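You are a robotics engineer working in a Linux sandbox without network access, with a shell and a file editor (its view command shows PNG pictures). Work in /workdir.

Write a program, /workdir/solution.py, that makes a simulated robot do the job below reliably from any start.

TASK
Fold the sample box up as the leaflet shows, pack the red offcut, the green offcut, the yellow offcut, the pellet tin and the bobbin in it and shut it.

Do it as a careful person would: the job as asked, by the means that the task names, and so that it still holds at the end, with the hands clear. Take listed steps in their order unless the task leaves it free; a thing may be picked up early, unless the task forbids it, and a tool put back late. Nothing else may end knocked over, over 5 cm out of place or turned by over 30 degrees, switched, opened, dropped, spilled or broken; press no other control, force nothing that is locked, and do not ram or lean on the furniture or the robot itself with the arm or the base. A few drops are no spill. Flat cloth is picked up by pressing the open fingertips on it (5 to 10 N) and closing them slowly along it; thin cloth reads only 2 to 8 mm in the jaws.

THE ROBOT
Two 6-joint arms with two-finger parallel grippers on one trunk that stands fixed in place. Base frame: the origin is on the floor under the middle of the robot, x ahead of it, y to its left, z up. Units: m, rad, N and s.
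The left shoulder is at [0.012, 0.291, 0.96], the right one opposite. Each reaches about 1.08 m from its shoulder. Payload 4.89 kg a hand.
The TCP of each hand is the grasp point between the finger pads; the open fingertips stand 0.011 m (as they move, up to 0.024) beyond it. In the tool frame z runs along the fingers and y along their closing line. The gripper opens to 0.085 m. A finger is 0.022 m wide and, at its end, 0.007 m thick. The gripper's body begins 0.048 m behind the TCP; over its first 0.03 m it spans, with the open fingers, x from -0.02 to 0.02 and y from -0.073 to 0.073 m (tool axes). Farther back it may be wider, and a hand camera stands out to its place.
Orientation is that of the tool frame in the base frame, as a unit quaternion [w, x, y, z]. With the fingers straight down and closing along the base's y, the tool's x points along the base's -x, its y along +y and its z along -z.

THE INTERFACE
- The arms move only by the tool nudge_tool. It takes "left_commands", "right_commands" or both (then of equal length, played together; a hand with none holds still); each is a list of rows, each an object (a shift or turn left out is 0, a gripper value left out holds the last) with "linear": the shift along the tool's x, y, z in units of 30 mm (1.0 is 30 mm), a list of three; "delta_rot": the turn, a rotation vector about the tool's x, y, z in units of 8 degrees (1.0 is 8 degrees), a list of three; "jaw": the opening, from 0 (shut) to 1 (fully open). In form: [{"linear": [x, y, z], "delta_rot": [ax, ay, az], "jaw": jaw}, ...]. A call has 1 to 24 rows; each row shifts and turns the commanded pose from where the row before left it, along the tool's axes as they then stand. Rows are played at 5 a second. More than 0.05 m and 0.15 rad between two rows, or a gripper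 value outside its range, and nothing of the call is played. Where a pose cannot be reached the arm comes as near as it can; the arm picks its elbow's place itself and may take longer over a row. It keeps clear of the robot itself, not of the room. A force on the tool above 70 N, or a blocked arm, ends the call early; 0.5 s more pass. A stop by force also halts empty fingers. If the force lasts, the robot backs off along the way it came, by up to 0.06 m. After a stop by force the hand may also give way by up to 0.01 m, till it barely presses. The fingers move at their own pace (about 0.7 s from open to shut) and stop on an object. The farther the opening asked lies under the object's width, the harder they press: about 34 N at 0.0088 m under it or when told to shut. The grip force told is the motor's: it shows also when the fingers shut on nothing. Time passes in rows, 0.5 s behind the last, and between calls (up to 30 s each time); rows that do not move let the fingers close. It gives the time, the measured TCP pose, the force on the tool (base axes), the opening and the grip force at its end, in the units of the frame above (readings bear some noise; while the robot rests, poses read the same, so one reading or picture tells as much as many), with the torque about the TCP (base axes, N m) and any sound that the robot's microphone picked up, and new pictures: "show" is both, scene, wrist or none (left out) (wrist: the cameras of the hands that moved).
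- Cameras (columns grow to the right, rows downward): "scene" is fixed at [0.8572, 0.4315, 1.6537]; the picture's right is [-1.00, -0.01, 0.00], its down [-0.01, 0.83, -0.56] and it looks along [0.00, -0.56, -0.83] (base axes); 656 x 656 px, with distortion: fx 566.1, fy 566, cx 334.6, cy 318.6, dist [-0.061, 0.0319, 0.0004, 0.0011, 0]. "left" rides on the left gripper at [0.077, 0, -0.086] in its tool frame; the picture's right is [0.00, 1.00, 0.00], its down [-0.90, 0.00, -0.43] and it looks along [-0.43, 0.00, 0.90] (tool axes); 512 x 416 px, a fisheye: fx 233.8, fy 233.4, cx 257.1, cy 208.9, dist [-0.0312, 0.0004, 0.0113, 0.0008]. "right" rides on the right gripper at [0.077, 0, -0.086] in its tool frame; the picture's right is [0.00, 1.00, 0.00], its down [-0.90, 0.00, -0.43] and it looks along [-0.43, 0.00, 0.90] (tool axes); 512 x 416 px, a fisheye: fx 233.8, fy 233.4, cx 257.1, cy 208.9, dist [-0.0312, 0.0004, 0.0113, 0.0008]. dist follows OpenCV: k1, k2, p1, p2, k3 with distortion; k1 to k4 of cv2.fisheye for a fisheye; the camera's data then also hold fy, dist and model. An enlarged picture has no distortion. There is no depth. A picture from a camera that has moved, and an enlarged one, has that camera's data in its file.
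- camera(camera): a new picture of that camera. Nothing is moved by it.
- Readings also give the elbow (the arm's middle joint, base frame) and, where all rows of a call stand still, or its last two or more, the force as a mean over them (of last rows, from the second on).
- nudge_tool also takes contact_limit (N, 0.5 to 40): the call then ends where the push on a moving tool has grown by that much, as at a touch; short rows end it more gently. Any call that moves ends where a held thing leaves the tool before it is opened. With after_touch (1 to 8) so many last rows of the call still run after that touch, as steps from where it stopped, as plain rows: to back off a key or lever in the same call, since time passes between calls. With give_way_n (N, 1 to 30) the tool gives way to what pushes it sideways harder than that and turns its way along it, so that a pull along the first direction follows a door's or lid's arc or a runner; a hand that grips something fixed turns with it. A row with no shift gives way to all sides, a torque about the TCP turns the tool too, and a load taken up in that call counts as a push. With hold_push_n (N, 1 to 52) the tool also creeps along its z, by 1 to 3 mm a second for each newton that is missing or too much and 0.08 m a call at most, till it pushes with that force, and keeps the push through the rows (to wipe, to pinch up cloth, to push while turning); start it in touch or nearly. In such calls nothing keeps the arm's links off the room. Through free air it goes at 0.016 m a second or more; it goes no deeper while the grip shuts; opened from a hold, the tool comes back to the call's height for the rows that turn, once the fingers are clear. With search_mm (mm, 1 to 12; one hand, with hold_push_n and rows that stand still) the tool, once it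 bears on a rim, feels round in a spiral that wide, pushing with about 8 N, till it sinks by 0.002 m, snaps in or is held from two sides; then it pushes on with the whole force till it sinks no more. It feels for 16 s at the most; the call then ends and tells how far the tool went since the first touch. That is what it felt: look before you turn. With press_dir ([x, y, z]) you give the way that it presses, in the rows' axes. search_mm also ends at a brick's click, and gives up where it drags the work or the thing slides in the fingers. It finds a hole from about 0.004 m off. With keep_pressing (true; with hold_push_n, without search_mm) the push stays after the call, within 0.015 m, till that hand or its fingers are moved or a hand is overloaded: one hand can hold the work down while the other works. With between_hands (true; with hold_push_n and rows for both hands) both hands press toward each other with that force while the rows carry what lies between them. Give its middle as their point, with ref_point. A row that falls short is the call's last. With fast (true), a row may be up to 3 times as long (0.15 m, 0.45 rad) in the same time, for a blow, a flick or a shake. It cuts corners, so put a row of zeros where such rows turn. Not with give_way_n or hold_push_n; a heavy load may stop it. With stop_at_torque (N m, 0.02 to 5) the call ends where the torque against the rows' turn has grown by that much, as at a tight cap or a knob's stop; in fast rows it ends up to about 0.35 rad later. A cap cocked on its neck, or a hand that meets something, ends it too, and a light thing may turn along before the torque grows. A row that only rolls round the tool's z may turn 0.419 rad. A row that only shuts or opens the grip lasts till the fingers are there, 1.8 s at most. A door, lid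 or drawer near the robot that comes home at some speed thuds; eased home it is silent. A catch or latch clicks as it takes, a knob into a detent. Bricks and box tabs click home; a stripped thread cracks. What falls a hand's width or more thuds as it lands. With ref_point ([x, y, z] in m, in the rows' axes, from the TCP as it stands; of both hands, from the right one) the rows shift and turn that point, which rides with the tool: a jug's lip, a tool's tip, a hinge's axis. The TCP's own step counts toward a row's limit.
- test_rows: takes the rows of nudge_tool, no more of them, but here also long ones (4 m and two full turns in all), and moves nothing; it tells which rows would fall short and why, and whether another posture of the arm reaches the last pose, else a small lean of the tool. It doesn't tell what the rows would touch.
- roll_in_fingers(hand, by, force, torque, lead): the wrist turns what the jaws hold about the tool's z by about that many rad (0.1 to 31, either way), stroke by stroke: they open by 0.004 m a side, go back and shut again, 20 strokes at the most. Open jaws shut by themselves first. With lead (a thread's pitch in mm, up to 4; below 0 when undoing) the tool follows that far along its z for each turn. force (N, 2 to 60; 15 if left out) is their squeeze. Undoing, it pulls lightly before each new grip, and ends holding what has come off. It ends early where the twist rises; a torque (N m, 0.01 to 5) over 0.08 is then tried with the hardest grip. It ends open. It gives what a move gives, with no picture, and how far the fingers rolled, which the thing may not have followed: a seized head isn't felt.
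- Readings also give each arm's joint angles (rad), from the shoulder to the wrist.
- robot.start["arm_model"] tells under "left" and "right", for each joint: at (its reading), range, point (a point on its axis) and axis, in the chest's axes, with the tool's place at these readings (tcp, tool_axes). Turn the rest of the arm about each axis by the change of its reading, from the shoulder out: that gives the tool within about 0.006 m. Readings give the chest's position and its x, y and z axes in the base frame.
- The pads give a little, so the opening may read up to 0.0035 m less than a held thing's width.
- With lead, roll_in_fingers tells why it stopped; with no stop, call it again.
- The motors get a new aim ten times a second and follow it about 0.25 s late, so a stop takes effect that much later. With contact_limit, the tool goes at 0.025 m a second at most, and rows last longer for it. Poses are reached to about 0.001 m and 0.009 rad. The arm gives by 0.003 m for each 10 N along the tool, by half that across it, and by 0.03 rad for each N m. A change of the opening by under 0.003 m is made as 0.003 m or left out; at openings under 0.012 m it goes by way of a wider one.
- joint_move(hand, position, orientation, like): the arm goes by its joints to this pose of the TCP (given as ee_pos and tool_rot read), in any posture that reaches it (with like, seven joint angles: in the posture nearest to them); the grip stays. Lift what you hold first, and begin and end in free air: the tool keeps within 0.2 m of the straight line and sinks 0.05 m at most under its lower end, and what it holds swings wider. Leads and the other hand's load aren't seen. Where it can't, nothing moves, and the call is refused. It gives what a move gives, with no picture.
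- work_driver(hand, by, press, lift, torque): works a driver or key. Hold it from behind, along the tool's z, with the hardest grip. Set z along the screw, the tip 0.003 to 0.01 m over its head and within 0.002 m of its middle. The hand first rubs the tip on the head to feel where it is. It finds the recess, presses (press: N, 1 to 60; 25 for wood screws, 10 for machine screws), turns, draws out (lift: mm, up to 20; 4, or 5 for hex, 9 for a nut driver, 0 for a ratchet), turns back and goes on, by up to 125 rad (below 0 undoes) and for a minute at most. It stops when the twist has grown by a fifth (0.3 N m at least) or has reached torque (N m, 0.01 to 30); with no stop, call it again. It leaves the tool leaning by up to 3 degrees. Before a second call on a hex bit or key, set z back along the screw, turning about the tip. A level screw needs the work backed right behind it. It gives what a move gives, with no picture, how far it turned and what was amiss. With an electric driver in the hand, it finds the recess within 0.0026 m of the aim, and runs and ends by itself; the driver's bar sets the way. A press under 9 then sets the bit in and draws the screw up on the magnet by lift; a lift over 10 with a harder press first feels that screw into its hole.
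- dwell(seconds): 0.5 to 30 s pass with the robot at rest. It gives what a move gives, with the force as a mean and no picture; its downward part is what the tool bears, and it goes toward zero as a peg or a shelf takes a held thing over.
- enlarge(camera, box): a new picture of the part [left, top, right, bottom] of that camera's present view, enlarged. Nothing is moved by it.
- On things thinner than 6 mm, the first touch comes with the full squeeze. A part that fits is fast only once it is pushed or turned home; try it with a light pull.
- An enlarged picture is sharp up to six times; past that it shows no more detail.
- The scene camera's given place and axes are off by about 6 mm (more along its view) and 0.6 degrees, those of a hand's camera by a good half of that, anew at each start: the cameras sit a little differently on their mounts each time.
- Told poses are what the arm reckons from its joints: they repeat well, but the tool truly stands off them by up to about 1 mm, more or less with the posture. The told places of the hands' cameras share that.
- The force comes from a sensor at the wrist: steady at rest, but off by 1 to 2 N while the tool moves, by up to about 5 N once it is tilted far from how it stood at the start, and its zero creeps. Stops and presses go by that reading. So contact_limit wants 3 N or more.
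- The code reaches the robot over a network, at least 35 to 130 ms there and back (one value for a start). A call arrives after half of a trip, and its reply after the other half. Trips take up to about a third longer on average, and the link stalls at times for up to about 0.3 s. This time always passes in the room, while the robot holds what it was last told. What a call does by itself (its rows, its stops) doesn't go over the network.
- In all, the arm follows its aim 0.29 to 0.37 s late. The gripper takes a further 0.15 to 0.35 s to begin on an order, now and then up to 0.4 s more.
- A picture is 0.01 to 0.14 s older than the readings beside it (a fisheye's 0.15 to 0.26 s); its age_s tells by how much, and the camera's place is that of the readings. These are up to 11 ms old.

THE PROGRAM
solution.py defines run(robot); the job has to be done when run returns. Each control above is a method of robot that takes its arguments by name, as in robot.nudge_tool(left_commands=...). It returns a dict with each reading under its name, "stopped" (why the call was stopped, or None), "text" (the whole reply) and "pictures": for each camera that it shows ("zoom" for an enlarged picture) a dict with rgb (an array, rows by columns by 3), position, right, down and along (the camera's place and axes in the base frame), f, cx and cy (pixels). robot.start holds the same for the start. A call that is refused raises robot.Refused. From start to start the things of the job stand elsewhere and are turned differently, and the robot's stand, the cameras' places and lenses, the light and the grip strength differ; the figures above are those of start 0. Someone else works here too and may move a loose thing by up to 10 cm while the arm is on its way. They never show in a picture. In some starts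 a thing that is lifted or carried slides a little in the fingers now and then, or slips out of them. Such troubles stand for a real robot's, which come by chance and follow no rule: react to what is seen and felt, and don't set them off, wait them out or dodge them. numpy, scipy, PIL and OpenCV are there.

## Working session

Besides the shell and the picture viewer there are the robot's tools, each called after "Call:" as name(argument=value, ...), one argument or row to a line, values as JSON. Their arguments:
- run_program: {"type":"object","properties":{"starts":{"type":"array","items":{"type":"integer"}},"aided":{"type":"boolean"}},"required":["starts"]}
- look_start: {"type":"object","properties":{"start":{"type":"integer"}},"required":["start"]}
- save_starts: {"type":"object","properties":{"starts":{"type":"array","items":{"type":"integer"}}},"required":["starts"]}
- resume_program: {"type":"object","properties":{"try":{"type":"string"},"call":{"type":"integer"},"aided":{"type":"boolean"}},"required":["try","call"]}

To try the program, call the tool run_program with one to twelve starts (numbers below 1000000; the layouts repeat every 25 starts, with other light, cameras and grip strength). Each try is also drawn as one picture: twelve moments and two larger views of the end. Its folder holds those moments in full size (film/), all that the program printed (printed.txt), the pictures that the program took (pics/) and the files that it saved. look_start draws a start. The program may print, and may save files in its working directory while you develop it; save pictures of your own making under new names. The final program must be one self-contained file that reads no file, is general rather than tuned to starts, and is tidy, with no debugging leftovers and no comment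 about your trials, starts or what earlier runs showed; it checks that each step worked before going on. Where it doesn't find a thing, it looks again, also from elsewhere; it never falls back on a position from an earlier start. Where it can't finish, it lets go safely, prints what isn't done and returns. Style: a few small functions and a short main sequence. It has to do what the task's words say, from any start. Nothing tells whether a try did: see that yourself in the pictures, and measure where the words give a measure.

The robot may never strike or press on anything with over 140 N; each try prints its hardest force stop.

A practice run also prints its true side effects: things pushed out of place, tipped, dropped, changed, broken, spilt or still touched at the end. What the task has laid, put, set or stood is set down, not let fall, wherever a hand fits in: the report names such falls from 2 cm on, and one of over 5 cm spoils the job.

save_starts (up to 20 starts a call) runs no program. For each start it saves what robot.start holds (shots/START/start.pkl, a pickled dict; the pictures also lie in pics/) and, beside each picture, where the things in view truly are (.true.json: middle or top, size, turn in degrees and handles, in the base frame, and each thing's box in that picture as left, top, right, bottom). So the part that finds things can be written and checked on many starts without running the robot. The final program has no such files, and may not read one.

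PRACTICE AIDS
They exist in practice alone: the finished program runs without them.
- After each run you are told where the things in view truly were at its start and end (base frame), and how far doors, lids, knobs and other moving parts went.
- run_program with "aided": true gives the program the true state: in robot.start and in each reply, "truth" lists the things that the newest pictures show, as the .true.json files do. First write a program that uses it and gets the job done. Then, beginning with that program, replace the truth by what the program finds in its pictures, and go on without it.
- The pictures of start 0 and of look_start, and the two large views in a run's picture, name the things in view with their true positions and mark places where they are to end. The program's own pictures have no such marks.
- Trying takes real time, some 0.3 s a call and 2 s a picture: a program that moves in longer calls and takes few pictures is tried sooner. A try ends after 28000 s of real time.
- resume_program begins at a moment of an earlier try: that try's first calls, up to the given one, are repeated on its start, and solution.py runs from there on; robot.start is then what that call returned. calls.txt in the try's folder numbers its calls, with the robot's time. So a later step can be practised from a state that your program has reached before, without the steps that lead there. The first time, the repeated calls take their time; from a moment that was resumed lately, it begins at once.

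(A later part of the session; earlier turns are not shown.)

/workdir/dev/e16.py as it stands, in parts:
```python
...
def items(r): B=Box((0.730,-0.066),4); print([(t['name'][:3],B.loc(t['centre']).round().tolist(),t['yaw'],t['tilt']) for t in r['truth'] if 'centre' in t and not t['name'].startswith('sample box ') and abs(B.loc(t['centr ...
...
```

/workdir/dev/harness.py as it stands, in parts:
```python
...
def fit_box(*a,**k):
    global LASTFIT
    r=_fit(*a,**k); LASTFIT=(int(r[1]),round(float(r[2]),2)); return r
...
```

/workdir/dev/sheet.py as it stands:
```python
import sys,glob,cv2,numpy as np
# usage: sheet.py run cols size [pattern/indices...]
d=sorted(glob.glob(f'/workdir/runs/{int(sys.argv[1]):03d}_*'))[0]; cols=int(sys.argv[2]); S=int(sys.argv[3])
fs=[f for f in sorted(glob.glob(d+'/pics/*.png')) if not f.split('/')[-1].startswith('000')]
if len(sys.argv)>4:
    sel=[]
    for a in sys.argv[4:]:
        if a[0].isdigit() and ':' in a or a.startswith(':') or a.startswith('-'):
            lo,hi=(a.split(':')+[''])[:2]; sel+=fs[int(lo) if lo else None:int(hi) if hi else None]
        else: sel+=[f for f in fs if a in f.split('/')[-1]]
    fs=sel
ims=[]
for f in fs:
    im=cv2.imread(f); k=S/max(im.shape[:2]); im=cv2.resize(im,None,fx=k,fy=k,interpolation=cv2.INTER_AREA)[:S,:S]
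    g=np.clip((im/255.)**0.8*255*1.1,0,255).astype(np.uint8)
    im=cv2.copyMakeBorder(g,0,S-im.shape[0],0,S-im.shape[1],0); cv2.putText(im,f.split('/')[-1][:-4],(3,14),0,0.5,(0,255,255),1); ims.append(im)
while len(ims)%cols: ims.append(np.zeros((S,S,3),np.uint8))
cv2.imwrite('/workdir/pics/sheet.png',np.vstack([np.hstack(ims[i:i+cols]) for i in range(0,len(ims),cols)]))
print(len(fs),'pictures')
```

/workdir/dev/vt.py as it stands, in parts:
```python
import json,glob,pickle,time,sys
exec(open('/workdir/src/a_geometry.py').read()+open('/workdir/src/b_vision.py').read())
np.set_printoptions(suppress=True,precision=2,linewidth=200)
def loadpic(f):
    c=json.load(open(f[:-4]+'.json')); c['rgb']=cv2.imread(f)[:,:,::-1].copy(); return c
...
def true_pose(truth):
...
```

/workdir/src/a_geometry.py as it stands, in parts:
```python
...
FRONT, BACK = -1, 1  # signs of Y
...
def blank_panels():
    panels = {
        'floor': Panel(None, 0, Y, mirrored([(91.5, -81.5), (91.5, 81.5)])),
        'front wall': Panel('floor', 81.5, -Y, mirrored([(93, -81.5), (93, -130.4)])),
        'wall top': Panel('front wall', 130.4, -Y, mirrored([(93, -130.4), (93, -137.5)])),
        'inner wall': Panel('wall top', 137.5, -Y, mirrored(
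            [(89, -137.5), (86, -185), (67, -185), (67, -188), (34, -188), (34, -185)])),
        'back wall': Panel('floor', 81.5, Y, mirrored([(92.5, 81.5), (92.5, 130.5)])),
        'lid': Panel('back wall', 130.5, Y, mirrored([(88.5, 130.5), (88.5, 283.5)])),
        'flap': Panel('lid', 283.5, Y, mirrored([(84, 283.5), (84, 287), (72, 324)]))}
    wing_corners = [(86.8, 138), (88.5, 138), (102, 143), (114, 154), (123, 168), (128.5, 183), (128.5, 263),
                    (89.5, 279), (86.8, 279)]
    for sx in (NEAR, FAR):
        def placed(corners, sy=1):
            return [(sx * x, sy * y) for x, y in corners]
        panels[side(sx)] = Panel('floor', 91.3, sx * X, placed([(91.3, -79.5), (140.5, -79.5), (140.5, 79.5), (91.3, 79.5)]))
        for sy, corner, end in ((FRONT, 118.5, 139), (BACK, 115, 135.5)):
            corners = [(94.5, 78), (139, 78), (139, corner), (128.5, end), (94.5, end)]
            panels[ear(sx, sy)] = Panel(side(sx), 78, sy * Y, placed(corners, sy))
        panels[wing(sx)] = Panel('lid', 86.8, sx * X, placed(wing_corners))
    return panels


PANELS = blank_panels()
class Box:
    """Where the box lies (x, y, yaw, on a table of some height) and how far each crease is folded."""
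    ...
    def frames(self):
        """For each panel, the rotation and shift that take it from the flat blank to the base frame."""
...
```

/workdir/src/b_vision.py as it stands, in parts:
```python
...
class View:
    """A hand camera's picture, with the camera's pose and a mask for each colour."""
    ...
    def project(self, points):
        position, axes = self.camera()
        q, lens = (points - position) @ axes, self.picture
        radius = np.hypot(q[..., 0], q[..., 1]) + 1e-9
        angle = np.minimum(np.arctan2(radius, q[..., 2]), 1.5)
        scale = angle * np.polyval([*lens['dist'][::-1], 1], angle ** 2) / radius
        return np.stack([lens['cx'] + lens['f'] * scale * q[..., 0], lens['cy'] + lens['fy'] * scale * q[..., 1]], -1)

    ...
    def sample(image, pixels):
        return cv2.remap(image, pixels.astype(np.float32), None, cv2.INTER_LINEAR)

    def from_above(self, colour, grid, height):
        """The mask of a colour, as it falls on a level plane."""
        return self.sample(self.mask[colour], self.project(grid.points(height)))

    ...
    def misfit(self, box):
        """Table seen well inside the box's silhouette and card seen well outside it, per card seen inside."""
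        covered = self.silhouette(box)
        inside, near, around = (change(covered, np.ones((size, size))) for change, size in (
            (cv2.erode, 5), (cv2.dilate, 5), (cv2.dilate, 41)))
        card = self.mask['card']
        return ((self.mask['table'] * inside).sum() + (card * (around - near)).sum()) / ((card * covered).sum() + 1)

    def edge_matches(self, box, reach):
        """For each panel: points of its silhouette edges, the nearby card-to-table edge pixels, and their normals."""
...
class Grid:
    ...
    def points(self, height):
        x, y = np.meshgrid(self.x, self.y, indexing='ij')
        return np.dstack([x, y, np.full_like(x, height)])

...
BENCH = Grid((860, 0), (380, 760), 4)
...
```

Call:
run_program(
  starts=[0,1,7,11],
  aided=true,
)

```text
start 0: the program ran to its end; ended at 42 s after 23 calls; force stops 0; side effects: none; picture: runs/055_start0/film.png
truly, at the start (base frame, m): sample box middle [0.822, -0.17, 0.741], turned 11.0 degrees; red offcut middle [0.888, -0.499, 0.752], turned -105.0 degrees; sample box inside top [0.822, -0.168, 0.743], turned 11.0 degrees; green offcut middle [0.738, -0.536, 0.752], turned 127.0 degrees; yellow offcut middle [0.955, -0.389, 0.752], turned -10.0 degrees; pellet tin middle [1.047, -0.397, 0.755], turned 80.0 degrees; bobbin middle [0.948, 0.23, 0.755], turned 84.0 degrees; sample box left lid wing middle [0.677, 0.015, 0.741], turned to 0.0 degrees (shut 90.0, open 0.0); sample box lid flap middle [0.762, 0.128, 0.741], turned to 0.0 degrees (shut 90.0, open 0.0); sample box left back ear middle [0.688, -0.089, 0.741], turned to 0.0 degrees (shut 90.0, open 0.0); sample box lid middle [0.781, 0.033, 0.741], turned to -0.0 degrees (shut 90.0, open 0.0); sample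 box left front ear middle [0.73, -0.298, 0.741], turned to -0.0 degrees (shut 90.0, open 0.0); sample box back wall middle [0.801, -0.066, 0.741], turned to -0.0 degrees (shut 90.0, open 0.0); sample box left side middle [0.708, -0.193, 0.741], turned to 0.0 degrees (shut 90.0, open 0.0); sample box right lid wing middle [0.884, 0.057, 0.741], turned to 0.0 degrees (shut 90.0, open 0.0)
truly, at the end (base frame, m): sample box middle [0.822, -0.17, 0.741], turned 11.0 degrees; red offcut middle [0.888, -0.499, 0.752], turned -105.0 degrees; sample box inside top [0.822, -0.168, 0.743], turned 11.0 degrees; green offcut middle [0.738, -0.536, 0.752], turned 127.0 degrees; yellow offcut middle [0.955, -0.389, 0.752], turned -10.0 degrees; pellet tin middle [1.047, -0.397, 0.755], turned 80.0 degrees; bobbin middle [0.948, 0.23, 0.755], turned 84.0 degrees; sample box left back ear middle [0.688, -0.089, 0.742], turned to 0.0 degrees (shut 90.0, open 0.0); sample box left side middle [0.708, -0.193, 0.742], turned to 0.0 degrees (shut 90.0, open 0.0); sample box back wall middle [0.801, -0.066, 0.742], turned to 0.0 degrees (shut 90.0, open 0.0); sample box left lid wing middle [0.677, 0.015, 0.742], turned to 0.0 degrees (shut 90.0, open 0.0); sample box lid middle [0.781, 0.033, 0.742], turned to -0.0 degrees (shut 90.0, open 0.0); sample box left front ear middle [0.73, -0.298, 0.742], turned to 0.0 degrees (shut 90.0, open 0.0); sample box front wall middle [0.843, -0.274, 0.742], turned to 0.0 degrees (shut 90.0, open 0.0); sample box right back ear middle [0.915, -0.043, 0.742], turned to 0.0 degrees (shut 90.0, open 0.0); sample box inner wall middle [0.854, -0.328, 0.742], turned to -0.0 degrees (shut 90.0, open 0.0)
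truly, parts that move: sample box left lid wing turns from 90 (shut) to 0 (open) degrees: 0 at the start, 0 to 0 on the way, 0 at the end; sample box lid flap turns from 90 (shut) to 0 (open) degrees: 0 at the start, 0 to 0 on the way, 0 at the end; sample box left back ear turns from 90 (shut) to 0 (open) degrees: 0 at the start, 0 to 0 on the way, 0 at the end; sample box lid turns from 90 (shut) to 0 (open) degrees: -0 at the start, -0 to -0 on the way, -0 at the end; sample box left front ear turns from 90 (shut) to 0 (open) degrees: -0 at the start, -0 to -0 on the way, 0 at the end; sample box back wall turns from 90 (shut) to 0 (open) degrees: -0 at the start, -0 to -0 on the way, 0 at the end; sample box left side turns from 90 (shut) to 0 (open) degrees: 0 at the start, 0 to 0 on the way, 0 at the end; sample box right lid wing turns from 90 (shut) to 0 (open) degrees: 0 at the start, 0 to 0 on the way, 0 at the end
== step 1 finding the box and the things call 0 t=0 wall=0
  [3] look l True [ 816.8 -170.6   11.1] err [-5.4 -0.6 -0.4] mis 0.005 (132, 0.8)  0.6s
    red offcut 0.77 [ 880.3 -489.2  740. ] 75 err [-7.7  9.8] 0
    red offcut 0.95 [ 877.5 -497.7  740. ] 75 err [-10.5   1.3] -0
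    green offcut 0.77 [ 730.9 -523.5  740. ] -54 err [-7.1 12.5] -1
    green offcut 0.90 [ 728.4 -533.3  740. ] -53 err [-9.6  2.7] -0
    yellow offcut 0.75 [ 944.  -380.9  740. ] -12 err [-11.    8.1] -2
    yellow offcut 0.82 [ 942.1 -388.9  740. ] -10 err [-12.9   0.1] -0
    pellet tin 0.47 [ 856.3 -498.5  740. ] 0 err [-190.7 -101.5] 
    pellet tin 0.59 [ 855.5 -522.1  740. ] 0 err [-191.5 -125.1] 
    bobbin 0.95 [945.1 229.3 740. ] 0 err [-2.9 -0.7] 
    bobbin 0.90 [939.6 227.  740. ] 0 err [-8.4 -3. ] 
  [6] look r True [ 815.6 -169.7   11.5] err [-6.7  0.3  0.1] mis 0.002 (134, 0.98)  0.1s
    [8] stop: stopped in row 9 (right hand): the force on the tool changed by as much as was asked; the commanded pose now lies on the row's line, as far along as t
end t=42 wall=63 calls 23 mounts [ 2.3  1.3  0.8  0.1 -0.3 -0.2] [ 1.1  3.8  2.1 -0.5 -0.1 -0. ] table 739.7 edge 680.0

start 1: the program ran to its end; ended at 15 s after 12 calls; force stops 0; side effects: none; picture: runs/055_start1/film.png
truly, at the start (base frame, m): sample box middle [0.829, -0.008, 0.741], turned -3.0 degrees; red offcut middle [0.706, -0.338, 0.752], turned -75.0 degrees; sample box inside top [0.829, -0.006, 0.743], turned -3.0 degrees; green offcut middle [0.985, -0.192, 0.752], turned -164.0 degrees; yellow offcut middle [1.027, -0.373, 0.752], turned 110.0 degrees; pellet tin middle [0.928, -0.323, 0.755], turned 16.0 degrees; bobbin middle [0.738, 0.343, 0.755], turned 169.0 degrees; sample box left front ear middle [0.707, -0.108, 0.741], turned to -0.0 degrees (shut 90.0, open 0.0); sample box left back ear middle [0.72, 0.104, 0.741], turned to 0.0 degrees (shut 90.0, open 0.0); sample box left lid wing middle [0.736, 0.208, 0.741], turned to 0.0 degrees (shut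 90.0, open 0.0); sample box inner wall middle [0.82, -0.169, 0.741], turned to 0.0 degrees (shut 90.0, open 0.0); sample box wall top middle [0.821, -0.142, 0.741], turned to -0.0 degrees (shut 90.0, open 0.0); sample box front wall middle [0.823, -0.114, 0.741], turned to -0.0 degrees (shut 90.0, open 0.0); sample box left side middle [0.713, -0.001, 0.741], turned to 0.0 degrees (shut 90.0, open 0.0); sample box lid middle [0.841, 0.199, 0.741], turned to 0.0 degrees (shut 90.0, open 0.0); sample box back wall middle [0.835, 0.098, 0.741], turned to -0.0 degrees (shut 90.0, open 0.0)
truly, at the end (base frame, m): sample box middle [0.829, -0.008, 0.741], turned -3.0 degrees; red offcut middle [0.706, -0.338, 0.752], turned -75.0 degrees; sample box inside top [0.829, -0.006, 0.743], turned -3.0 degrees; green offcut middle [0.985, -0.192, 0.752], turned -164.0 degrees; yellow offcut middle [1.027, -0.373, 0.752], turned 110.0 degrees; pellet tin middle [0.928, -0.323, 0.755], turned 16.0 degrees; bobbin middle [0.738, 0.343, 0.755], turned 169.0 degrees; sample box left front ear middle [0.707, -0.108, 0.741], turned to -0.0 degrees (shut 90.0, open 0.0); sample box left back ear middle [0.72, 0.104, 0.741], turned to 0.0 degrees (shut 90.0, open 0.0); sample box left lid wing middle [0.736, 0.208, 0.741], turned to 0.0 degrees (shut 90.0, open 0.0); sample box left side middle [0.713, -0.001, 0.741], turned to 0.0 degrees (shut 90.0, open 0.0); sample box inner wall middle [0.82, -0.169, 0.741], turned to 0.0 degrees (shut 90.0, open 0.0); sample box wall top middle [0.821, -0.142, 0.741], turned to -0.0 degrees (shut 90.0, open 0.0); sample box front wall middle [0.823, -0.114, 0.741], turned to -0.0 degrees (shut 90.0, open 0.0); sample box lid middle [0.841,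 0.199, 0.741], turned to 0.0 degrees (shut 90.0, open 0.0); sample box back wall middle [0.835, 0.098, 0.741], turned to -0.0 degrees (shut 90.0, open 0.0)
truly, parts that move: sample box left front ear turns from 90 (shut) to 0 (open) degrees: -0 at the start, -0 to -0 on the way, -0 at the end; sample box left back ear turns from 90 (shut) to 0 (open) degrees: 0 at the start, 0 to 0 on the way, 0 at the end; sample box left lid wing turns from 90 (shut) to 0 (open) degrees: 0 at the start, 0 to 0 on the way, 0 at the end; sample box inner wall turns from 90 (shut) to 0 (open) degrees: 0 at the start, 0 to 0 on the way, 0 at the end; sample box wall top turns from 90 (shut) to 0 (open) degrees: -0 at the start, -0 to -0 on the way, -0 at the end; sample box front wall turns from 90 (shut) to 0 (open) degrees: -0 at the start, -0 to -0 on the way, -0 at the end; sample box left side turns from 90 (shut) to 0 (open) degrees: 0 at the start, 0 to 0 on the way, 0 at the end; sample box lid turns from 90 (shut) to 0 (open) degrees: 0 at the start, 0 to 0 on the way, 0 at the end
== step 1 finding the box and the things call 0 t=0 wall=0
  [3] look l True [827.2  -8.1  -3.8] err [-1.8 -0.1 -0.4] mis 0.000 (218, 0.93)  0.1s
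    red offcut 0.76 [ 702.  -334.2  740. ] -75 err [-4.   3.8] -0
    red offcut 0.91 [ 706.3 -340.8  740. ] -76 err [ 0.3 -2.8] -1
    green offcut 0.93 [ 980.3 -193.   740. ] 14 err [-4.7 -1. ] -2
    green offcut 0.89 [ 985.2 -196.1  740. ] 15 err [ 0.2 -4.1] -1
    yellow offcut 0.23 [1019.9 -371.9  740. ] -69 err [-7.1  1.1] 1
    yellow offcut 0.83 [1028.1 -377.9  740. ] -70 err [ 1.1 -4.9] -0
    pellet tin 0.44 [ 709.5 -354.6  740. ] 0 err [-218.5  -31.6] 
    pellet tin 0.41 [ 710.  -372.4  740. ] 0 err [-218.   -49.4] 
    bobbin 0.48 [739.2 345.2 740. ] 0 err [1.2 2.2] 
    bobbin 0.71 [738.6 342.4 740. ] 0 err [ 0.6 -0.6] 
    pellet tin 0.15 [664. 736. 740.] 0 err [-264. 1059.] 
    pellet tin 0.38 [ 928.3 -327.3  740. ] 0 err [ 0.3 -4.3] 
    pellet tin 0.46 [ 707.8 -361.7  740. ] 0 err [-220.2  -38.7] 
    pellet tin 0.47 [ 709.4 -371.4  740. ] 0 err [-218.6  -48.4] 
Not done: the pellet tin is not found.
end t=15 wall=26 calls 12 mounts [0. 0. 0. 0. 0. 0.] [0. 0. 0. 0. 0. 0.] table 740.0 edge None

start 7: the program ran to its end; ended at 38 s after 22 calls; force stops 0; side effects: none; picture: runs/055_start7/film.png
truly, at the start (base frame, m): sample box middle [0.793, -0.091, 0.741], turned -18.0 degrees; red offcut middle [0.943, -0.48, 0.752], turned -101.0 degrees; sample box inside top [0.794, -0.09, 0.743], turned -18.0 degrees; green offcut middle [0.77, -0.38, 0.752], turned -103.0 degrees; yellow offcut middle [0.861, -0.381, 0.752], turned 74.0 degrees; pellet tin middle [1.107, -0.281, 0.755], turned 172.0 degrees; bobbin middle [0.967, 0.319, 0.755], turned 113.0 degrees; sample box inner wall middle [0.743, -0.245, 0.741], turned to 0.0 degrees (shut 90.0, open 0.0); sample box left front ear middle [0.649, -0.157, 0.741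], turned to -0.0 degrees (shut 90.0, open 0.0); sample box wall top middle [0.751, -0.219, 0.741], turned to -0.0 degrees (shut 90.0, open 0.0); sample box front wall middle [0.76, -0.192, 0.741], turned to -0.0 degrees (shut 90.0, open 0.0); sample box left back ear middle [0.716, 0.045, 0.741], turned to 0.0 degrees (shut 90.0, open 0.0); sample box left side middle [0.683, -0.055, 0.741], turned to 0.0 degrees (shut 90.0, open 0.0); sample box left lid wing middle [0.758, 0.142, 0.741], turned to 0.0 degrees (shut 90.0, open 0.0); sample box right front ear middle [0.87, -0.229, 0.741], turned to -0.0 degrees (shut 90.0, open 0.0); sample box back wall middle [0.826, 0.01, 0.741], turned to -0.0 degrees (shut 90.0, open 0.0)
truly, at the end (base frame, m): sample box middle [0.793, -0.091, 0.741], turned -18.0 degrees; red offcut middle [0.943, -0.48, 0.752], turned -101.0 degrees; sample box inside top [0.794, -0.09, 0.743], turned -18.0 degrees; green offcut middle [0.77, -0.38, 0.752], turned -103.0 degrees; yellow offcut middle [0.861, -0.381, 0.752], turned 74.0 degrees; pellet tin middle [1.107, -0.281, 0.755], turned 172.0 degrees; bobbin middle [0.967, 0.319, 0.755], turned 113.0 degrees; sample box left side middle [0.683, -0.055, 0.742], turned to 0.0 degrees (shut 90.0, open 0.0); sample box left back ear middle [0.716, 0.045, 0.742], turned to 0.0 degrees (shut 90.0, open 0.0); sample box back wall middle [0.826, 0.01, 0.742], turned to 0.0 degrees (shut 90.0, open 0.0); sample box left front ear middle [0.649, -0.157, 0.742], turned to 0.0 degrees (shut 90.0, open 0.0); sample box front wall middle [0.76, -0.192, 0.742], turned to 0.0 degrees (shut 90.0, open 0.0); sample box wall top middle [0.751, -0.219, 0.742], turned to -0.0 degrees (shut 90.0, open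 0.0); sample box right side middle [0.904, -0.127, 0.741], turned to 0.0 degrees (shut 90.0, open 0.0); sample box inner wall middle [0.743, -0.245, 0.742], turned to -0.0 degrees (shut 90.0, open 0.0); sample box left lid wing middle [0.758, 0.142, 0.742], turned to 0.0 degrees (shut 90.0, open 0.0)
truly, parts that move: sample box inner wall turns from 90 (shut) to 0 (open) degrees: 0 at the start, 0 to 0 on the way, -0 at the end; sample box left front ear turns from 90 (shut) to 0 (open) degrees: -0 at the start, -0 to -0 on the way, 0 at the end; sample box wall top turns from 90 (shut) to 0 (open) degrees: -0 at the start, -0 to -0 on the way, -0 at the end; sample box front wall turns from 90 (shut) to 0 (open) degrees: -0 at the start, -0 to -0 on the way, 0 at the end; sample box left back ear turns from 90 (shut) to 0 (open) degrees: 0 at the start, 0 to 0 on the way, 0 at the end; sample box left side turns from 90 (shut) to 0 (open) degrees: 0 at the start, 0 to 0 on the way, 0 at the end; sample box left lid wing turns from 90 (shut) to 0 (open) degrees: 0 at the start, 0 to 0 on the way, 0 at the end; sample box right front ear turns from 90 (shut) to 0 (open) degrees: -0 at the start, -0 to -0 on the way, 0 at the end
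== step 1 finding the box and the things call 0 t=0 wall=0
  [3] look l True [790.9 -94.9 -18.6] err [-1.9 -3.6 -0.4] mis 0.005 (148, 0.68)  0.7s
    red offcut 0.78 [ 936.5 -476.2  740. ] 78 err [-6.5  3.8] -1
    red offcut 0.95 [ 940.1 -478.9  740. ] 79 err [-2.9  1.1] 0
    green offcut 0.86 [ 766.3 -377.   740. ] 76 err [-3.7  3. ] -1
    green offcut 0.94 [ 770.2 -381.4  740. ] 77 err [ 0.2 -1.4] -0
    yellow offcut 0.75 [ 854.2 -376.7  740. ] 74 err [-6.8  4.3] 0
    yellow offcut 0.90 [ 858.4 -382.4  740. ] 75 err [-2.6 -1.4] 1
    pellet tin 0.43 [ 912.1 -484.9  740. ] 0 err [-194.9 -203.9] 
    pellet tin 0.51 [ 918. -504.  740.] 0 err [-189. -223.] 
    bobbin 0.95 [962.7 313.5 740. ] 0 err [-4.3 -5.5] 
    bobbin 0.75 [958.1 301.6 740. ] 0 err [ -8.9 -17.4] 
  [6] look r True [ 792.4 -106.   -18. ] err [ -0.5 -14.6   0.1] mis 0.029 (73, 0.59)  0.1s
    [8] stop: stopped in row 9 (right hand): the force on the tool changed by as much as was asked; the commanded pose now lies on the row's line, as far along as t
end t=38 wall=58 calls 22 mounts [ 2.9  0.7 -3.1 -0.2  0.1 -0.2] [ 2.1 -1.5 -8.8 -0.4  0.   0.2] table 739.8 edge 636.0

start 11: the program ran to its end; ended at 38 s after 22 calls; force stops 0; side effects: none; picture: runs/055_start11/film.png
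truly, at the start (base frame, m): sample box middle [0.766, -0.072, 0.741], turned -10.0 degrees; red offcut middle [0.895, -0.326, 0.752], turned 33.0 degrees; sample box inside top [0.766, -0.07, 0.743], turned -10.0 degrees; green offcut middle [0.727, -0.332, 0.752], turned 91.0 degrees; yellow offcut middle [1.073, -0.359, 0.752], turned 34.0 degrees; pellet tin middle [0.669, -0.271, 0.755], turned -109.0 degrees; bobbin middle [0.763, 0.338, 0.755], turned -58.0 degrees; sample box inner wall middle [0.738, -0.231, 0.741], turned to 0.0 degrees (shut 90.0, open 0.0); sample box wall top middle [0.743, -0.204, 0.741], turned to -0.0 degrees (shut 90.0, open 0.0); sample box left front ear middle [0.633, -0.157, 0.741], turned to -0.0 degrees (shut 90.0, open 0.0); sample box left back ear middle [0.671, 0.053, 0.741], turned to 0.0 degrees (shut 90.0, open 0.0); sample box front wall middle [0.747, -0.177, 0.741], turned to -0.0 degrees (shut 90.0, open 0.0); sample box left lid wing middle [0.699, 0.154, 0.741], turned to 0.0 degrees (shut 90.0, open 0.0); sample box left side middle [0.652, -0.051, 0.741], turned to -0.0 degrees (shut 90.0, open 0.0); sample box right front ear middle [0.861, -0.198, 0.741], turned to -0.0 degrees (shut 90.0, open 0.0); sample box back wall middle [0.785, 0.033, 0.741], turned to -0.0 degrees (shut 90.0, open 0.0)
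truly, at the end (base frame, m): sample box middle [0.766, -0.072, 0.741], turned -10.0 degrees; red offcut middle [0.895, -0.326, 0.752], turned 33.0 degrees; sample box inside top [0.766, -0.07, 0.743], turned -10.0 degrees; green offcut middle [0.727, -0.332, 0.752], turned 91.0 degrees; yellow offcut middle [1.073, -0.359, 0.752], turned 34.0 degrees; pellet tin middle [0.669, -0.271, 0.755], turned -109.0 degrees; bobbin middle [0.763, 0.338, 0.755], turned -58.0 degrees; sample box back wall middle [0.785, 0.033, 0.741], turned to 0.0 degrees (shut 90.0, open 0.0); sample box left side middle [0.652, -0.051, 0.742], turned to 0.0 degrees (shut 90.0, open 0.0); sample box left back ear middle [0.671, 0.053, 0.742], turned to 0.0 degrees (shut 90.0, open 0.0); sample box front wall middle [0.747, -0.177, 0.742], turned to 0.0 degrees (shut 90.0, open 0.0); sample box left front ear middle [0.633, -0.157, 0.742], turned to 0.0 degrees (shut 90.0, open 0.0); sample box right side middle [0.881, -0.092, 0.742], turned to 0.0 degrees (shut 90.0, open 0.0); sample box lid middle [0.803, 0.132, 0.741], turned to -0.0 degrees (shut 90.0, open 0.0); sample box right back ear middle [0.899, 0.012, 0.742], turned to 0.0 degrees (shut 90.0, open 0.0); sample box wall top middle [0.743, -0.204, 0.742], turned to -0.0 degrees (shut 90.0, open 0.0)
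truly, parts that move: sample box inner wall turns from 90 (shut) to 0 (open) degrees: 0 at the start, 0 to 0 on the way, -0 at the end; sample box wall top turns from 90 (shut) to 0 (open) degrees: -0 at the start, -0 to -0 on the way, -0 at the end; sample box left front ear turns from 90 (shut) to 0 (open) degrees: -0 at the start, -0 to -0 on the way, 0 at the end; sample box left back ear turns from 90 (shut) to 0 (open) degrees: 0 at the start, 0 to 0 on the way, 0 at the end; sample box front wall turns from 90 (shut) to 0 (open) degrees: -0 at the start, -0 to -0 on the way, 0 at the end; sample box left lid wing turns from 90 (shut) to 0 (open) degrees: 0 at the start, 0 to 0 on the way, 0 at the end; sample box left side turns from 90 (shut) to 0 (open) degrees: -0 at the start, -0 to -0 on the way, 0 at the end; sample box right front ear turns from 90 (shut) to 0 (open) degrees: -0 at the start, -0 to -0 on the way, -0 at the end
== step 1 finding the box and the things call 0 t=0 wall=0
  [3] look l True [764.2 -74.1 -10.5] err [-1.9 -2.5 -0.3] mis 0.001 (171, 0.9)  0.6s
    red offcut 0.96 [ 892.7 -327.8  740. ] 32 err [-2.3 -1.8] -1
    red offcut 0.94 [ 895.5 -328.6  740. ] 32 err [ 0.5 -2.6] -1
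    green offcut 0.82 [ 725.9 -334.9  740. ] -88 err [-1.1 -2.9] 1
    green offcut 1.00 [ 726.8 -333.3  740. ] -89 err [-0.2 -1.3] 0
    yellow offcut 0.76 [1070.1 -360.   740. ] 34 err [-2.9 -1. ] -0
    yellow offcut 0.83 [1074.9 -362.2  740. ] 34 err [ 1.9 -3.2] -0
    pellet tin 0.52 [ 906.5 -285.2  740. ] 0 err [237.5 -14.2] 
    pellet tin 0.43 [ 914.6 -305.4  740. ] 0 err [245.6 -34.4] 
    bobbin 0.88 [759.8 335.1 740. ] 0 err [-3.2 -2.9] 
    bobbin 0.80 [766.3 344.4 740. ] 0 err [3.3 6.4] 
  [6] look r True [765.7 -73.5 -10.4] err [-0.3 -1.6 -0.3] mis 0.003 (141, 0.82)  0.1s
    [8] stop: stopped in row 8 (right hand): the force on the tool changed by as much as was asked; the commanded pose now lies on the row's line, as far along as t
end t=38 wall=59 calls 22 mounts [-0.   1.6 -1.8 -0.1  0.2  0.2] [ 1.3  0.1  2.3  0.2 -0.  -0.2] table 739.4 edge 636.0
```

```bash
cd /workdir; ls -la --time-style=full-iso runs/055_start*/printed.txt solution.py; ls runs/055_start0 runs/055_start0/pics; python3 dev/sheet.py 55 4 480
```

```text
-rw-r--r-- 1 agent agent  1174 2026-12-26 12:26:32.770396276 +0000 runs/055_start0/printed.txt
-rw-r--r-- 1 agent agent  1175 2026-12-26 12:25:56.166935073 +0000 runs/055_start1/printed.txt
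-rw-r--r-- 1 agent agent  1153 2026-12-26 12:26:29.381149936 +0000 runs/055_start11/printed.txt
-rw-r--r-- 1 agent agent  1159 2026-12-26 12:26:29.086652207 +0000 runs/055_start7/printed.txt
-rw-r--r-- 1 agent agent 66725 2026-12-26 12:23:48.045137227 +0000 solution.py
runs/055_start0:
calls.txt
film
film.png
pics
printed.txt
solution.py
state01.pkl
state02.pkl
state_end.pkl
views.pkl

runs/055_start0/pics:
000_left.json
000_left.png
000_right.json
000_right.png
000_scene.json
000_scene.png
003_left.json
003_left.png
004_right.json
004_right.png
007_right.json
007_right.png
013_right.json
013_right.png
016_right.json
016_right.png
018_right.json
018_right.png
023_left.json
023_left.png
026_left.json
026_left.png
028_left.json
028_left.png
9 pictures
```

View /workdir/pics/sheet.png

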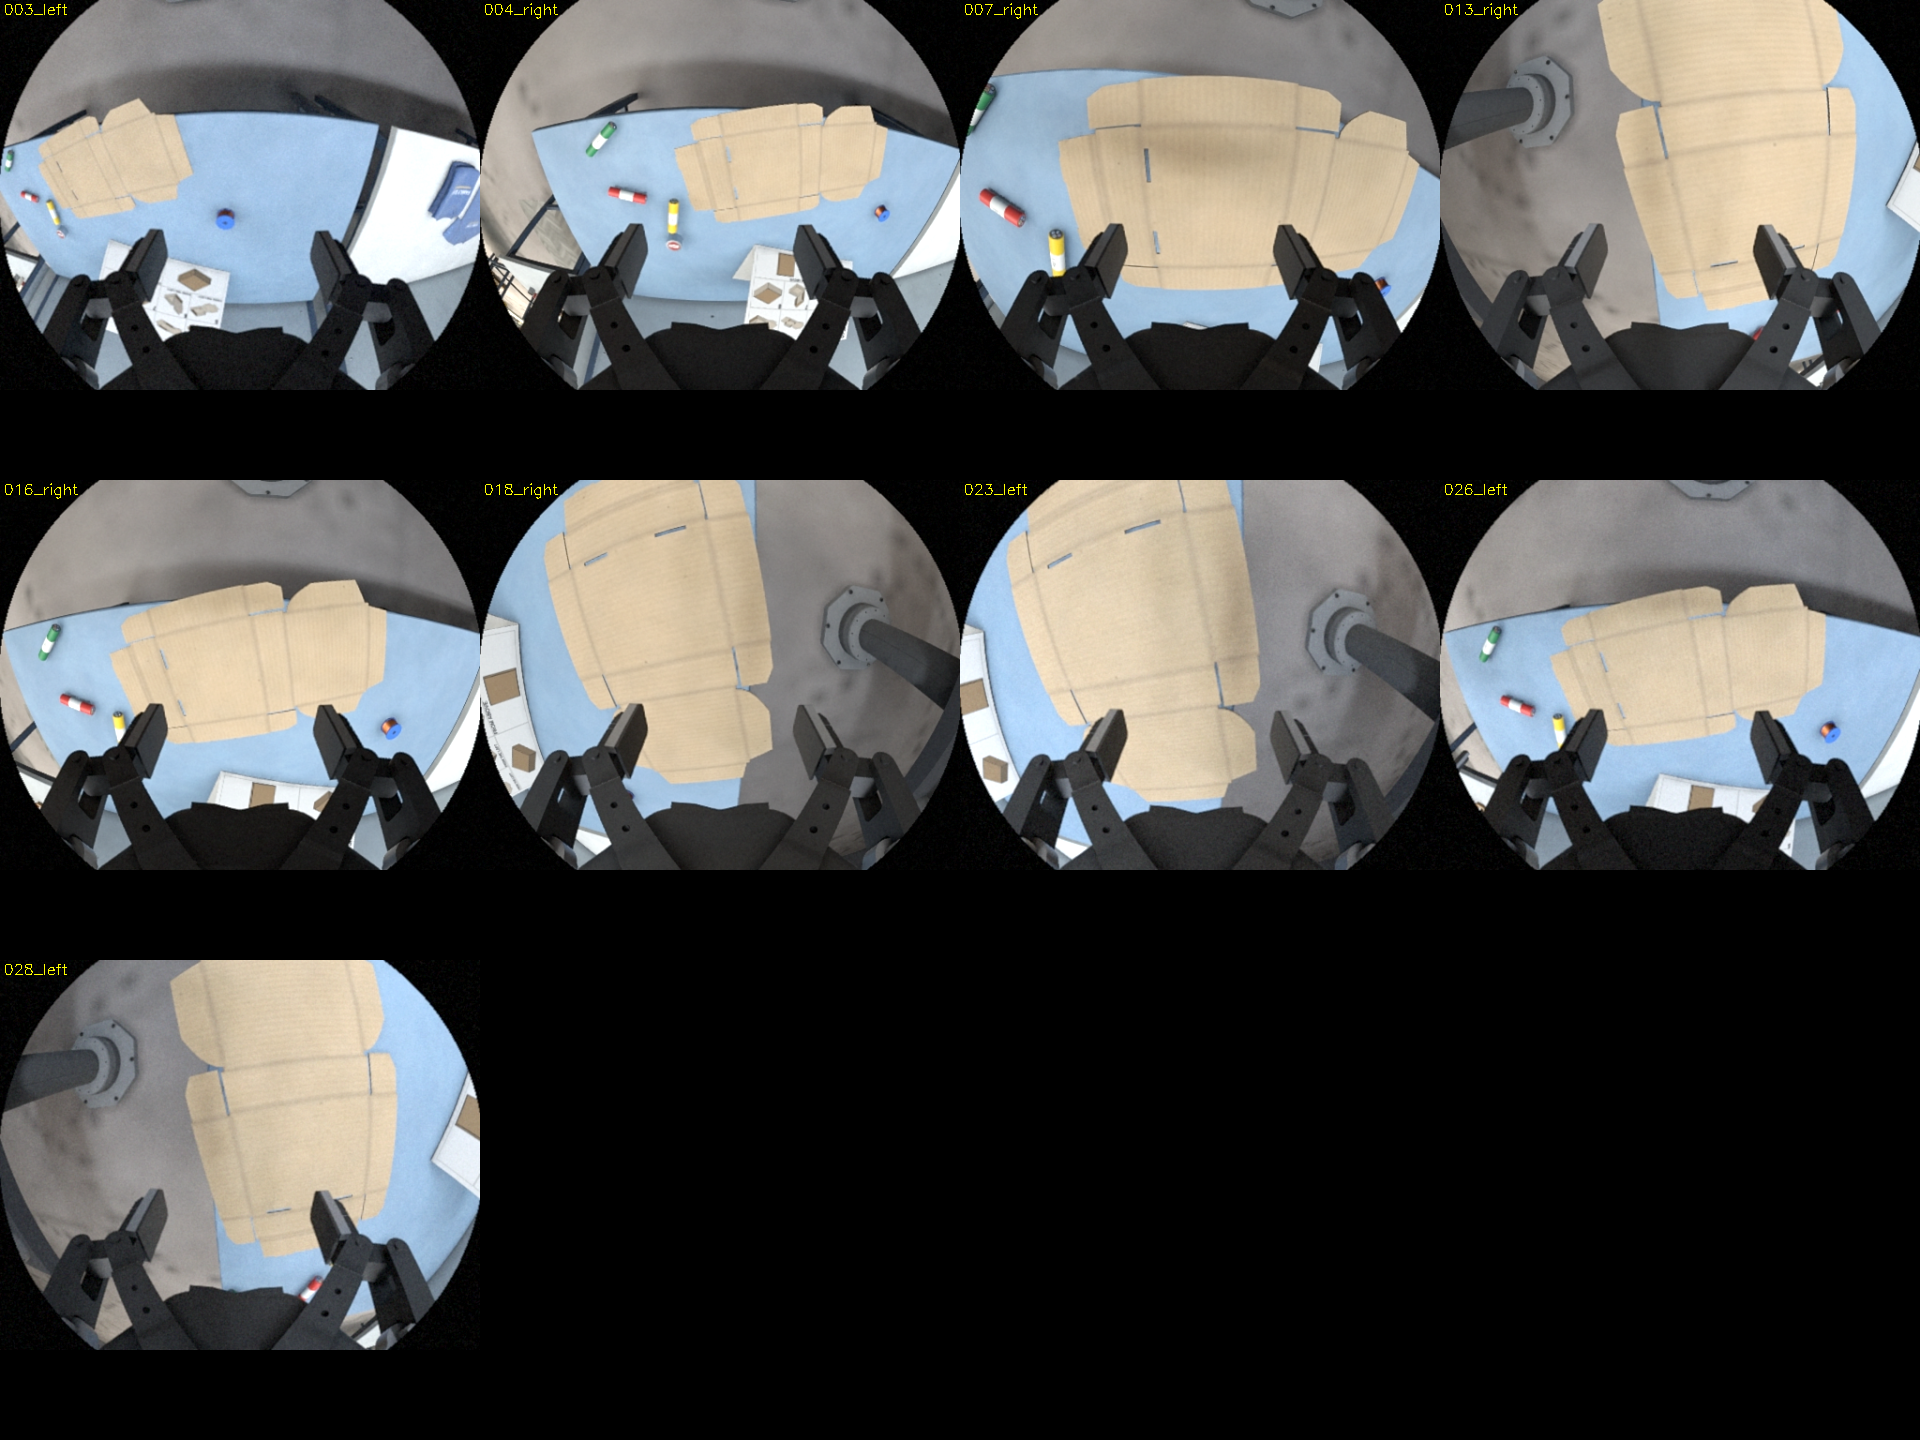

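```bash
cd /workdir; cat >> dev/vt.py <<'E'
def run_dir(run,start=None): return sorted(glob.glob(f'/workdir/runs/{int(run):03d}_start{"*" if start is None else start}'))[0]
def run_pics(d):
    """list of (call, camera, truth, picture)"""
    V=pickle.load(open(d+'/views.pkl','rb')); fs=[f for f in sorted(glob.glob(d+'/pics/*.png'),key=lambda f:int(f.split('/')[-1].split('_')[0])) if not f.split('/')[-1].startswith('000') and 'zoom' not in f]
    fs=fs[len(fs)-len(V['log']):]
    return [(n,c,t,f) for (n,c,t),f in zip(V['log'],fs)],V['views']
def end_state(d): return pickle.load(open(d+'/state_end.pkl','rb'))
E
cat > /tmp/c.py <<'E'
exec(open('/workdir/dev/vt.py').read())
res={}
for s in (0,7,11):
    d=run_dir(55,s); P,_=run_pics(d); S=end_state(d); H={h['name']:h for h in S['hands']}
    tp=np.mean([true_pose(p[2]) for p in P[3:]],0)
    print(s,'calib',S['box'][0],'true',tp,'err',S['box'][0]-tp)
    box=Box(*S['box'])
    for n,c,t,f in P[3:]:
        v=View(loadpic(f),H[c]['mount'],H[c]['tint'],740)
        b,cnt,sh=fit_box([v],box,{}); print('  ',c,b.pose-tp,cnt,round(sh,2),round(v.misfit(b),4))
        fr=box.frames()
        for name,flat,px,nm in v.edge_matches(box,4):
            p0=v.project(flat@fr[name][0].T+fr[name][1]); idx=[np.argmin(np.linalg.norm(PANELS[name].middles[:,:2]-q[:2],axis=1)) for q in flat]
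            p1=v.project((flat+PANELS[name].normals[idx])@fr[name][0].T+fr[name][1]); k=((p1-p0)*nm).sum(1)
            for i,e,kk in zip(idx,((px-p0)*nm).sum(1)/k,k):
                if kk>0.5: res.setdefault((name,i),[]).append(e)
for name,p in PANELS.items():
    print(name,' '.join(f"({p.middles[i,0]:.0f},{p.middles[i,1]:.0f}):{np.median(res[name,i]):.1f}" for i in range(len(p.middles)) if len(res.get((name,i),[]))>2 and (i%2==0 or abs(np.median(res[name,i]))>0.7)))
ims=[]
for s in (0,1,7,11):
    d=run_dir(55,s); P,_=run_pics(d); row=[]
    for n,c,t,f in P[:2]:
        v=View(loadpic(f),np.zeros(6),None,740); T={x['name']:x for p in P for x in p[2]}
        for nm in ('pellet tin','bobbin'):
            u=v.project(1000*np.array(T[nm]['centre'])).astype(int); im=np.pad(v.picture['rgb'],((40,40),(40,40),(0,0)))[u[1]+20:u[1]+60,u[0]+20:u[0]+60,::-1]
            row.append(cv2.resize(im,(280,280),interpolation=cv2.INTER_NEAREST))
    ims.append(np.hstack(row))
cv2.imwrite('/workdir/pics/sheet.png',np.vstack(ims))
E
python3 /tmp/c.py
```

```text
0 calib [ 822.32 -169.22   11.22] true [ 822.33 -169.96   11.49] err [-0.01  0.73 -0.26]
   right [ 0.09  0.65 -0.28] 115 0.97 0.0
   right [-0.26  0.83 -0.2 ] 148 1.0 0.0017
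   right [ 0.16  1.49 -0.47] 118 0.99 0.0002
   left [ 0.01  0.77 -0.29] 107 0.99 0.0009
   left [-0.2   0.57 -0.13] 149 1.0 0.0021
   left [ 0.32 -0.12 -0.26] 121 0.98 0.0002
7 calib [793.44 -91.4  -18.18] true [793.04 -91.28 -18.09] err [ 0.4  -0.12 -0.09]
   right [ 0.49 -0.28 -0.03] 146 0.97 0.0011
   right [ 0.39 -0.43 -0.1 ] 199 1.0 0.0004
   right [ 0.26 -0.6  -0.06] 183 0.97 0.0008
   left [ 0.62  0.54 -0.19] 165 0.99 0.0021
   left [ 0.53  0.44 -0.05] 201 1.0 0.0005
   left [ 0.22 -0.18 -0.09] 158 0.97 0.0003
11 calib [765.91 -71.81 -10.28] true [766.14 -71.87 -10.15] err [-0.23  0.06 -0.13]
   right [-0.07 -0.64 -0.  ] 128 0.93 0.0019
   right [-0.56  0.06 -0.19] 188 0.98 0.0011
   right [-0.    0.94 -0.23] 149 0.99 0.001
   left [-0.06  0.62 -0.22] 131 0.98 0.0014
   left [-0.46  0.07 -0.08] 179 0.98 0.001
   left [-0.08 -0.42 -0.05] 135 0.94 0.0011
floor 
front wall 
wall top 
inner wall (-89,-141):0.0 (-88,-154):-0.1 (-87,-168):-0.1 (-86,-182):-0.2 (-76,-185):0.0 (-57,-188):0.6 (-44,-188):0.3 (-31,-185):0.7 (-24,-185):0.2 (-10,-185):-0.8 (88,-161):-0.3 (88,-148):-0.4
back wall 
lid (-88,280):-0.5
flap (-77,309):-0.9 (-79,302):-1.3 (-81,296):-1.5 (-83,290):-1.7 (-84,285):-0.0
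near side (-140,76):0.1 (-140,62):0.4 (-140,48):0.3 (-140,35):0.2 (-140,21):0.3 (-140,7):0.3 (-140,-7):0.2 (-140,-21):0.2 (-140,-35):0.3 (-140,-48):-0.8 (-140,-62):0.0 (-140,-76):0.0
near front ear (-139,-88):-0.2 (-139,-102):-0.2 (-139,-115):-0.0 (-135,-126):-0.2 (-130,-136):-0.3 (-105,-139):-0.3
near back ear (-98,136):-1.4 (-105,136):-1.0 (-112,136):-0.9 (-118,136):-1.0 (-125,136):-0.9 (-132,128):0.0 (-138,118):-0.1 (-139,106):-0.2 (-139,93):-0.2 (-139,81):-0.2 (-94,132):-0.7
near wing (-128,260):-0.7 (-128,246):-0.2 (-128,233):-0.2 (-128,220):-0.2 (-128,206):-0.2 (-128,193):-0.2 (-128,180):-0.3 (-126,176):-1.1 (-124,170):-1.6 (-122,166):-1.8 (-118,161):-1.7 (-116,156):-1.8 (-112,152):-1.4 (-108,148):-0.9 (-104,145):-0.2 (-91,139):1.3
far side (140,-76):0.1 (140,-62):0.2 (140,-48):0.3 (140,-35):0.3 (140,-21):0.2 (140,-7):0.4 (140,7):0.4 (140,21):0.4 (140,35):0.5 (140,48):0.5 (140,62):0.4 (140,76):0.2
far front ear (98,-139):-0.3 (112,-139):-0.5 (125,-139):-0.4 (132,-131):-0.1 (138,-121):-0.1 (139,-108):-0.3 (139,-95):-0.2 (139,-81):-0.2
far back ear (139,87):-0.1 (139,100):-0.0 (139,112):0.1 (135,123):0.1 (130,133):-0.1 (125,136):-0.9 (118,136):-1.2 (112,136):-1.0 (105,136):-1.0
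far wing (100,142):0.7 (104,145):-0.1 (112,152):-1.0 (116,156):-1.5 (118,161):-1.5 (122,166):-1.6 (124,170):-1.5 (126,176):-0.9 (128,180):-0.3 (128,193):-0.1 (128,206):-0.2 (128,220):-0.0 (128,233):-0.2 (128,246):-0.3 (128,260):-0.4 (126,264):-1.6
```

View /workdir/pics/sheet.png

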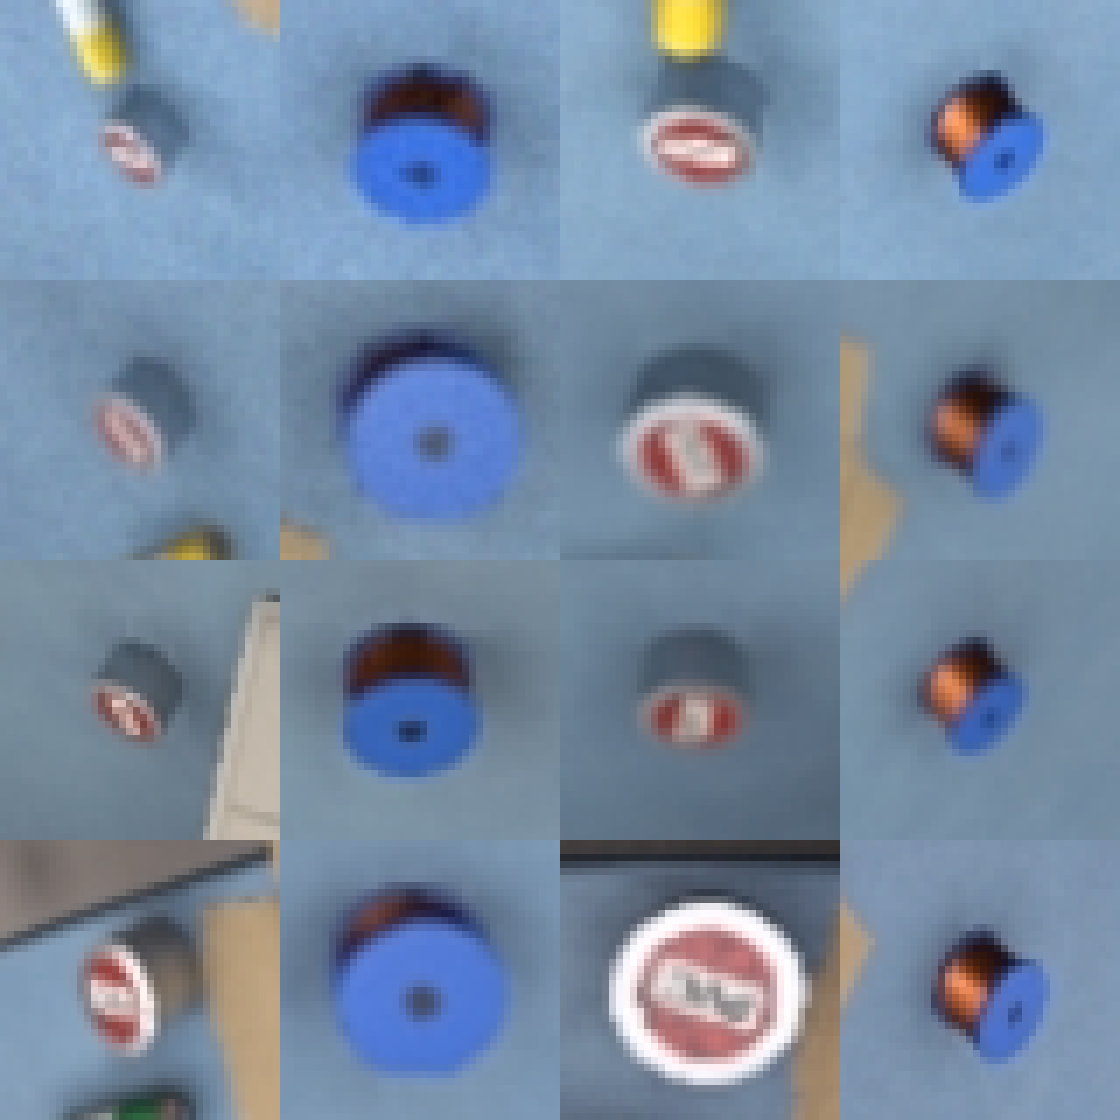

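```bash
cd /workdir; python3 - <<'E'
p='/workdir/src/a_geometry.py'; s=open(p).read()
s=s.replace("[(84, 283.5), (84, 287), (72, 324)]","[(84, 283.5), (82.5, 286), (71.5, 324)]")
s=s.replace("""[(86.8, 138), (88.5, 138), (102, 143), (114, 154), (123, 168), (128.5, 183), (128.5, 263),
                    (89.5, 279), (86.8, 279)]""","""[(86.8, 136.5), (89, 136.5), (102, 143), (113, 155), (121.5, 169), (128.3, 183), (128.3, 261.5),
                    (89.5, 279), (86.8, 279)]""")
s=s.replace("(BACK, 115, 135.5)","(BACK, 115, 134.5)").replace("(140.5, -79.5), (140.5, 79.5)","(140.8, -79.5), (140.8, 79.5)")
open(p,'w').write(s)
E
cat > /tmp/c.py <<'E'
exec(open('/workdir/dev/vt.py').read())
for s in (0,1,7,11):
    d=run_dir(55,s); P,_=run_pics(d); T={x['name']:x for p in P for x in p[2]}
    for n,c,t,f in P[:2]:
        v=View(loadpic(f),np.zeros(6),None,740)
        rgb=cv2.GaussianBlur(v.picture['rgb'].astype(np.float32)+4,(0,0),0.6); hue=np.log(rgb[...,::2]/rgb[...,1:2])-v.tint
        o=[]
        for nm in ('pellet tin','red offcut','bobbin'):
            u=v.project(1000*np.array(T[nm]['centre'])).astype(int); h=hue[max(u[1]-14,0):u[1]+14,max(u[0]-14,0):u[0]+14].reshape(-1,2); r=h[:,0]+0.8*h[:,1]
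            k=np.argsort(-r); o.append(f"{nm[:3]} top {h[k[:5]].mean(0)} r={r[k[:5]].mean():.2f} n>.2={np.sum(r>.2)} n>.3={np.sum(r>.3)}")
        g=v.from_above('grey',BENCH,740)>0.9; r=v.sample((hue[...,0]+0.8*hue[...,1]).astype(np.float32),v.project(BENCH.points(740)))
        print(s,c[0],*o,'grey',np.percentile(r[g],(50,99)))
E
python3 /tmp/c.py
```

```text
0 l pel top [ 0.38 -0.13] r=0.28 n>.2=15 n>.3=0 red top [ 1.2  -0.18] r=1.06 n>.2=117 n>.3=90 bob top [0.6  0.14] r=0.71 n>.2=123 n>.3=98 grey [0.06 0.16]
0 r pel top [ 0.71 -0.16] r=0.58 n>.2=85 n>.3=44 red top [ 1.43 -0.19] r=1.28 n>.2=182 n>.3=155 bob top [ 0.7  -0.01] r=0.69 n>.2=96 n>.3=70 grey [0.07 0.12]
1 l pel top [ 0.38 -0.11] r=0.29 n>.2=35 n>.3=0 red top [ 1.21 -0.16] r=1.08 n>.2=161 n>.3=128 bob top [0.23 0.38] r=0.53 n>.2=75 n>.3=37 grey [0.1  0.15]
1 r pel top [ 0.86 -0.15] r=0.74 n>.2=112 n>.3=72 red top [ 1.47 -0.23] r=1.29 n>.2=152 n>.3=129 bob top [ 0.66 -0.06] r=0.61 n>.2=109 n>.3=79 grey [0.1  0.12]
7 l pel top [ 0.5  -0.12] r=0.40 n>.2=39 n>.3=14 red top [ 1.32 -0.15] r=1.20 n>.2=122 n>.3=99 bob top [0.59 0.11] r=0.68 n>.2=137 n>.3=107 grey [0.09 0.13]
7 r pel top [ 0.82 -0.16] r=0.70 n>.2=71 n>.3=43 red top [ 1.45 -0.17] r=1.31 n>.2=177 n>.3=155 bob top [ 0.61 -0.  ] r=0.61 n>.2=101 n>.3=72 grey [0.09 0.12]
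11 l pel top [ 0.82 -0.18] r=0.67 n>.2=65 n>.3=37 red top [ 1.33 -0.15] r=1.21 n>.2=192 n>.3=169 bob top [0.44 0.3 ] r=0.68 n>.2=110 n>.3=78 grey [0.1  0.13]
11 r pel top [ 0.65 -0.14] r=0.54 n>.2=183 n>.3=127 red top [ 1.36 -0.17] r=1.23 n>.2=246 n>.3=229 bob top [0.62 0.06] r=0.66 n>.2=113 n>.3=78 grey [0.09 0.13]
```

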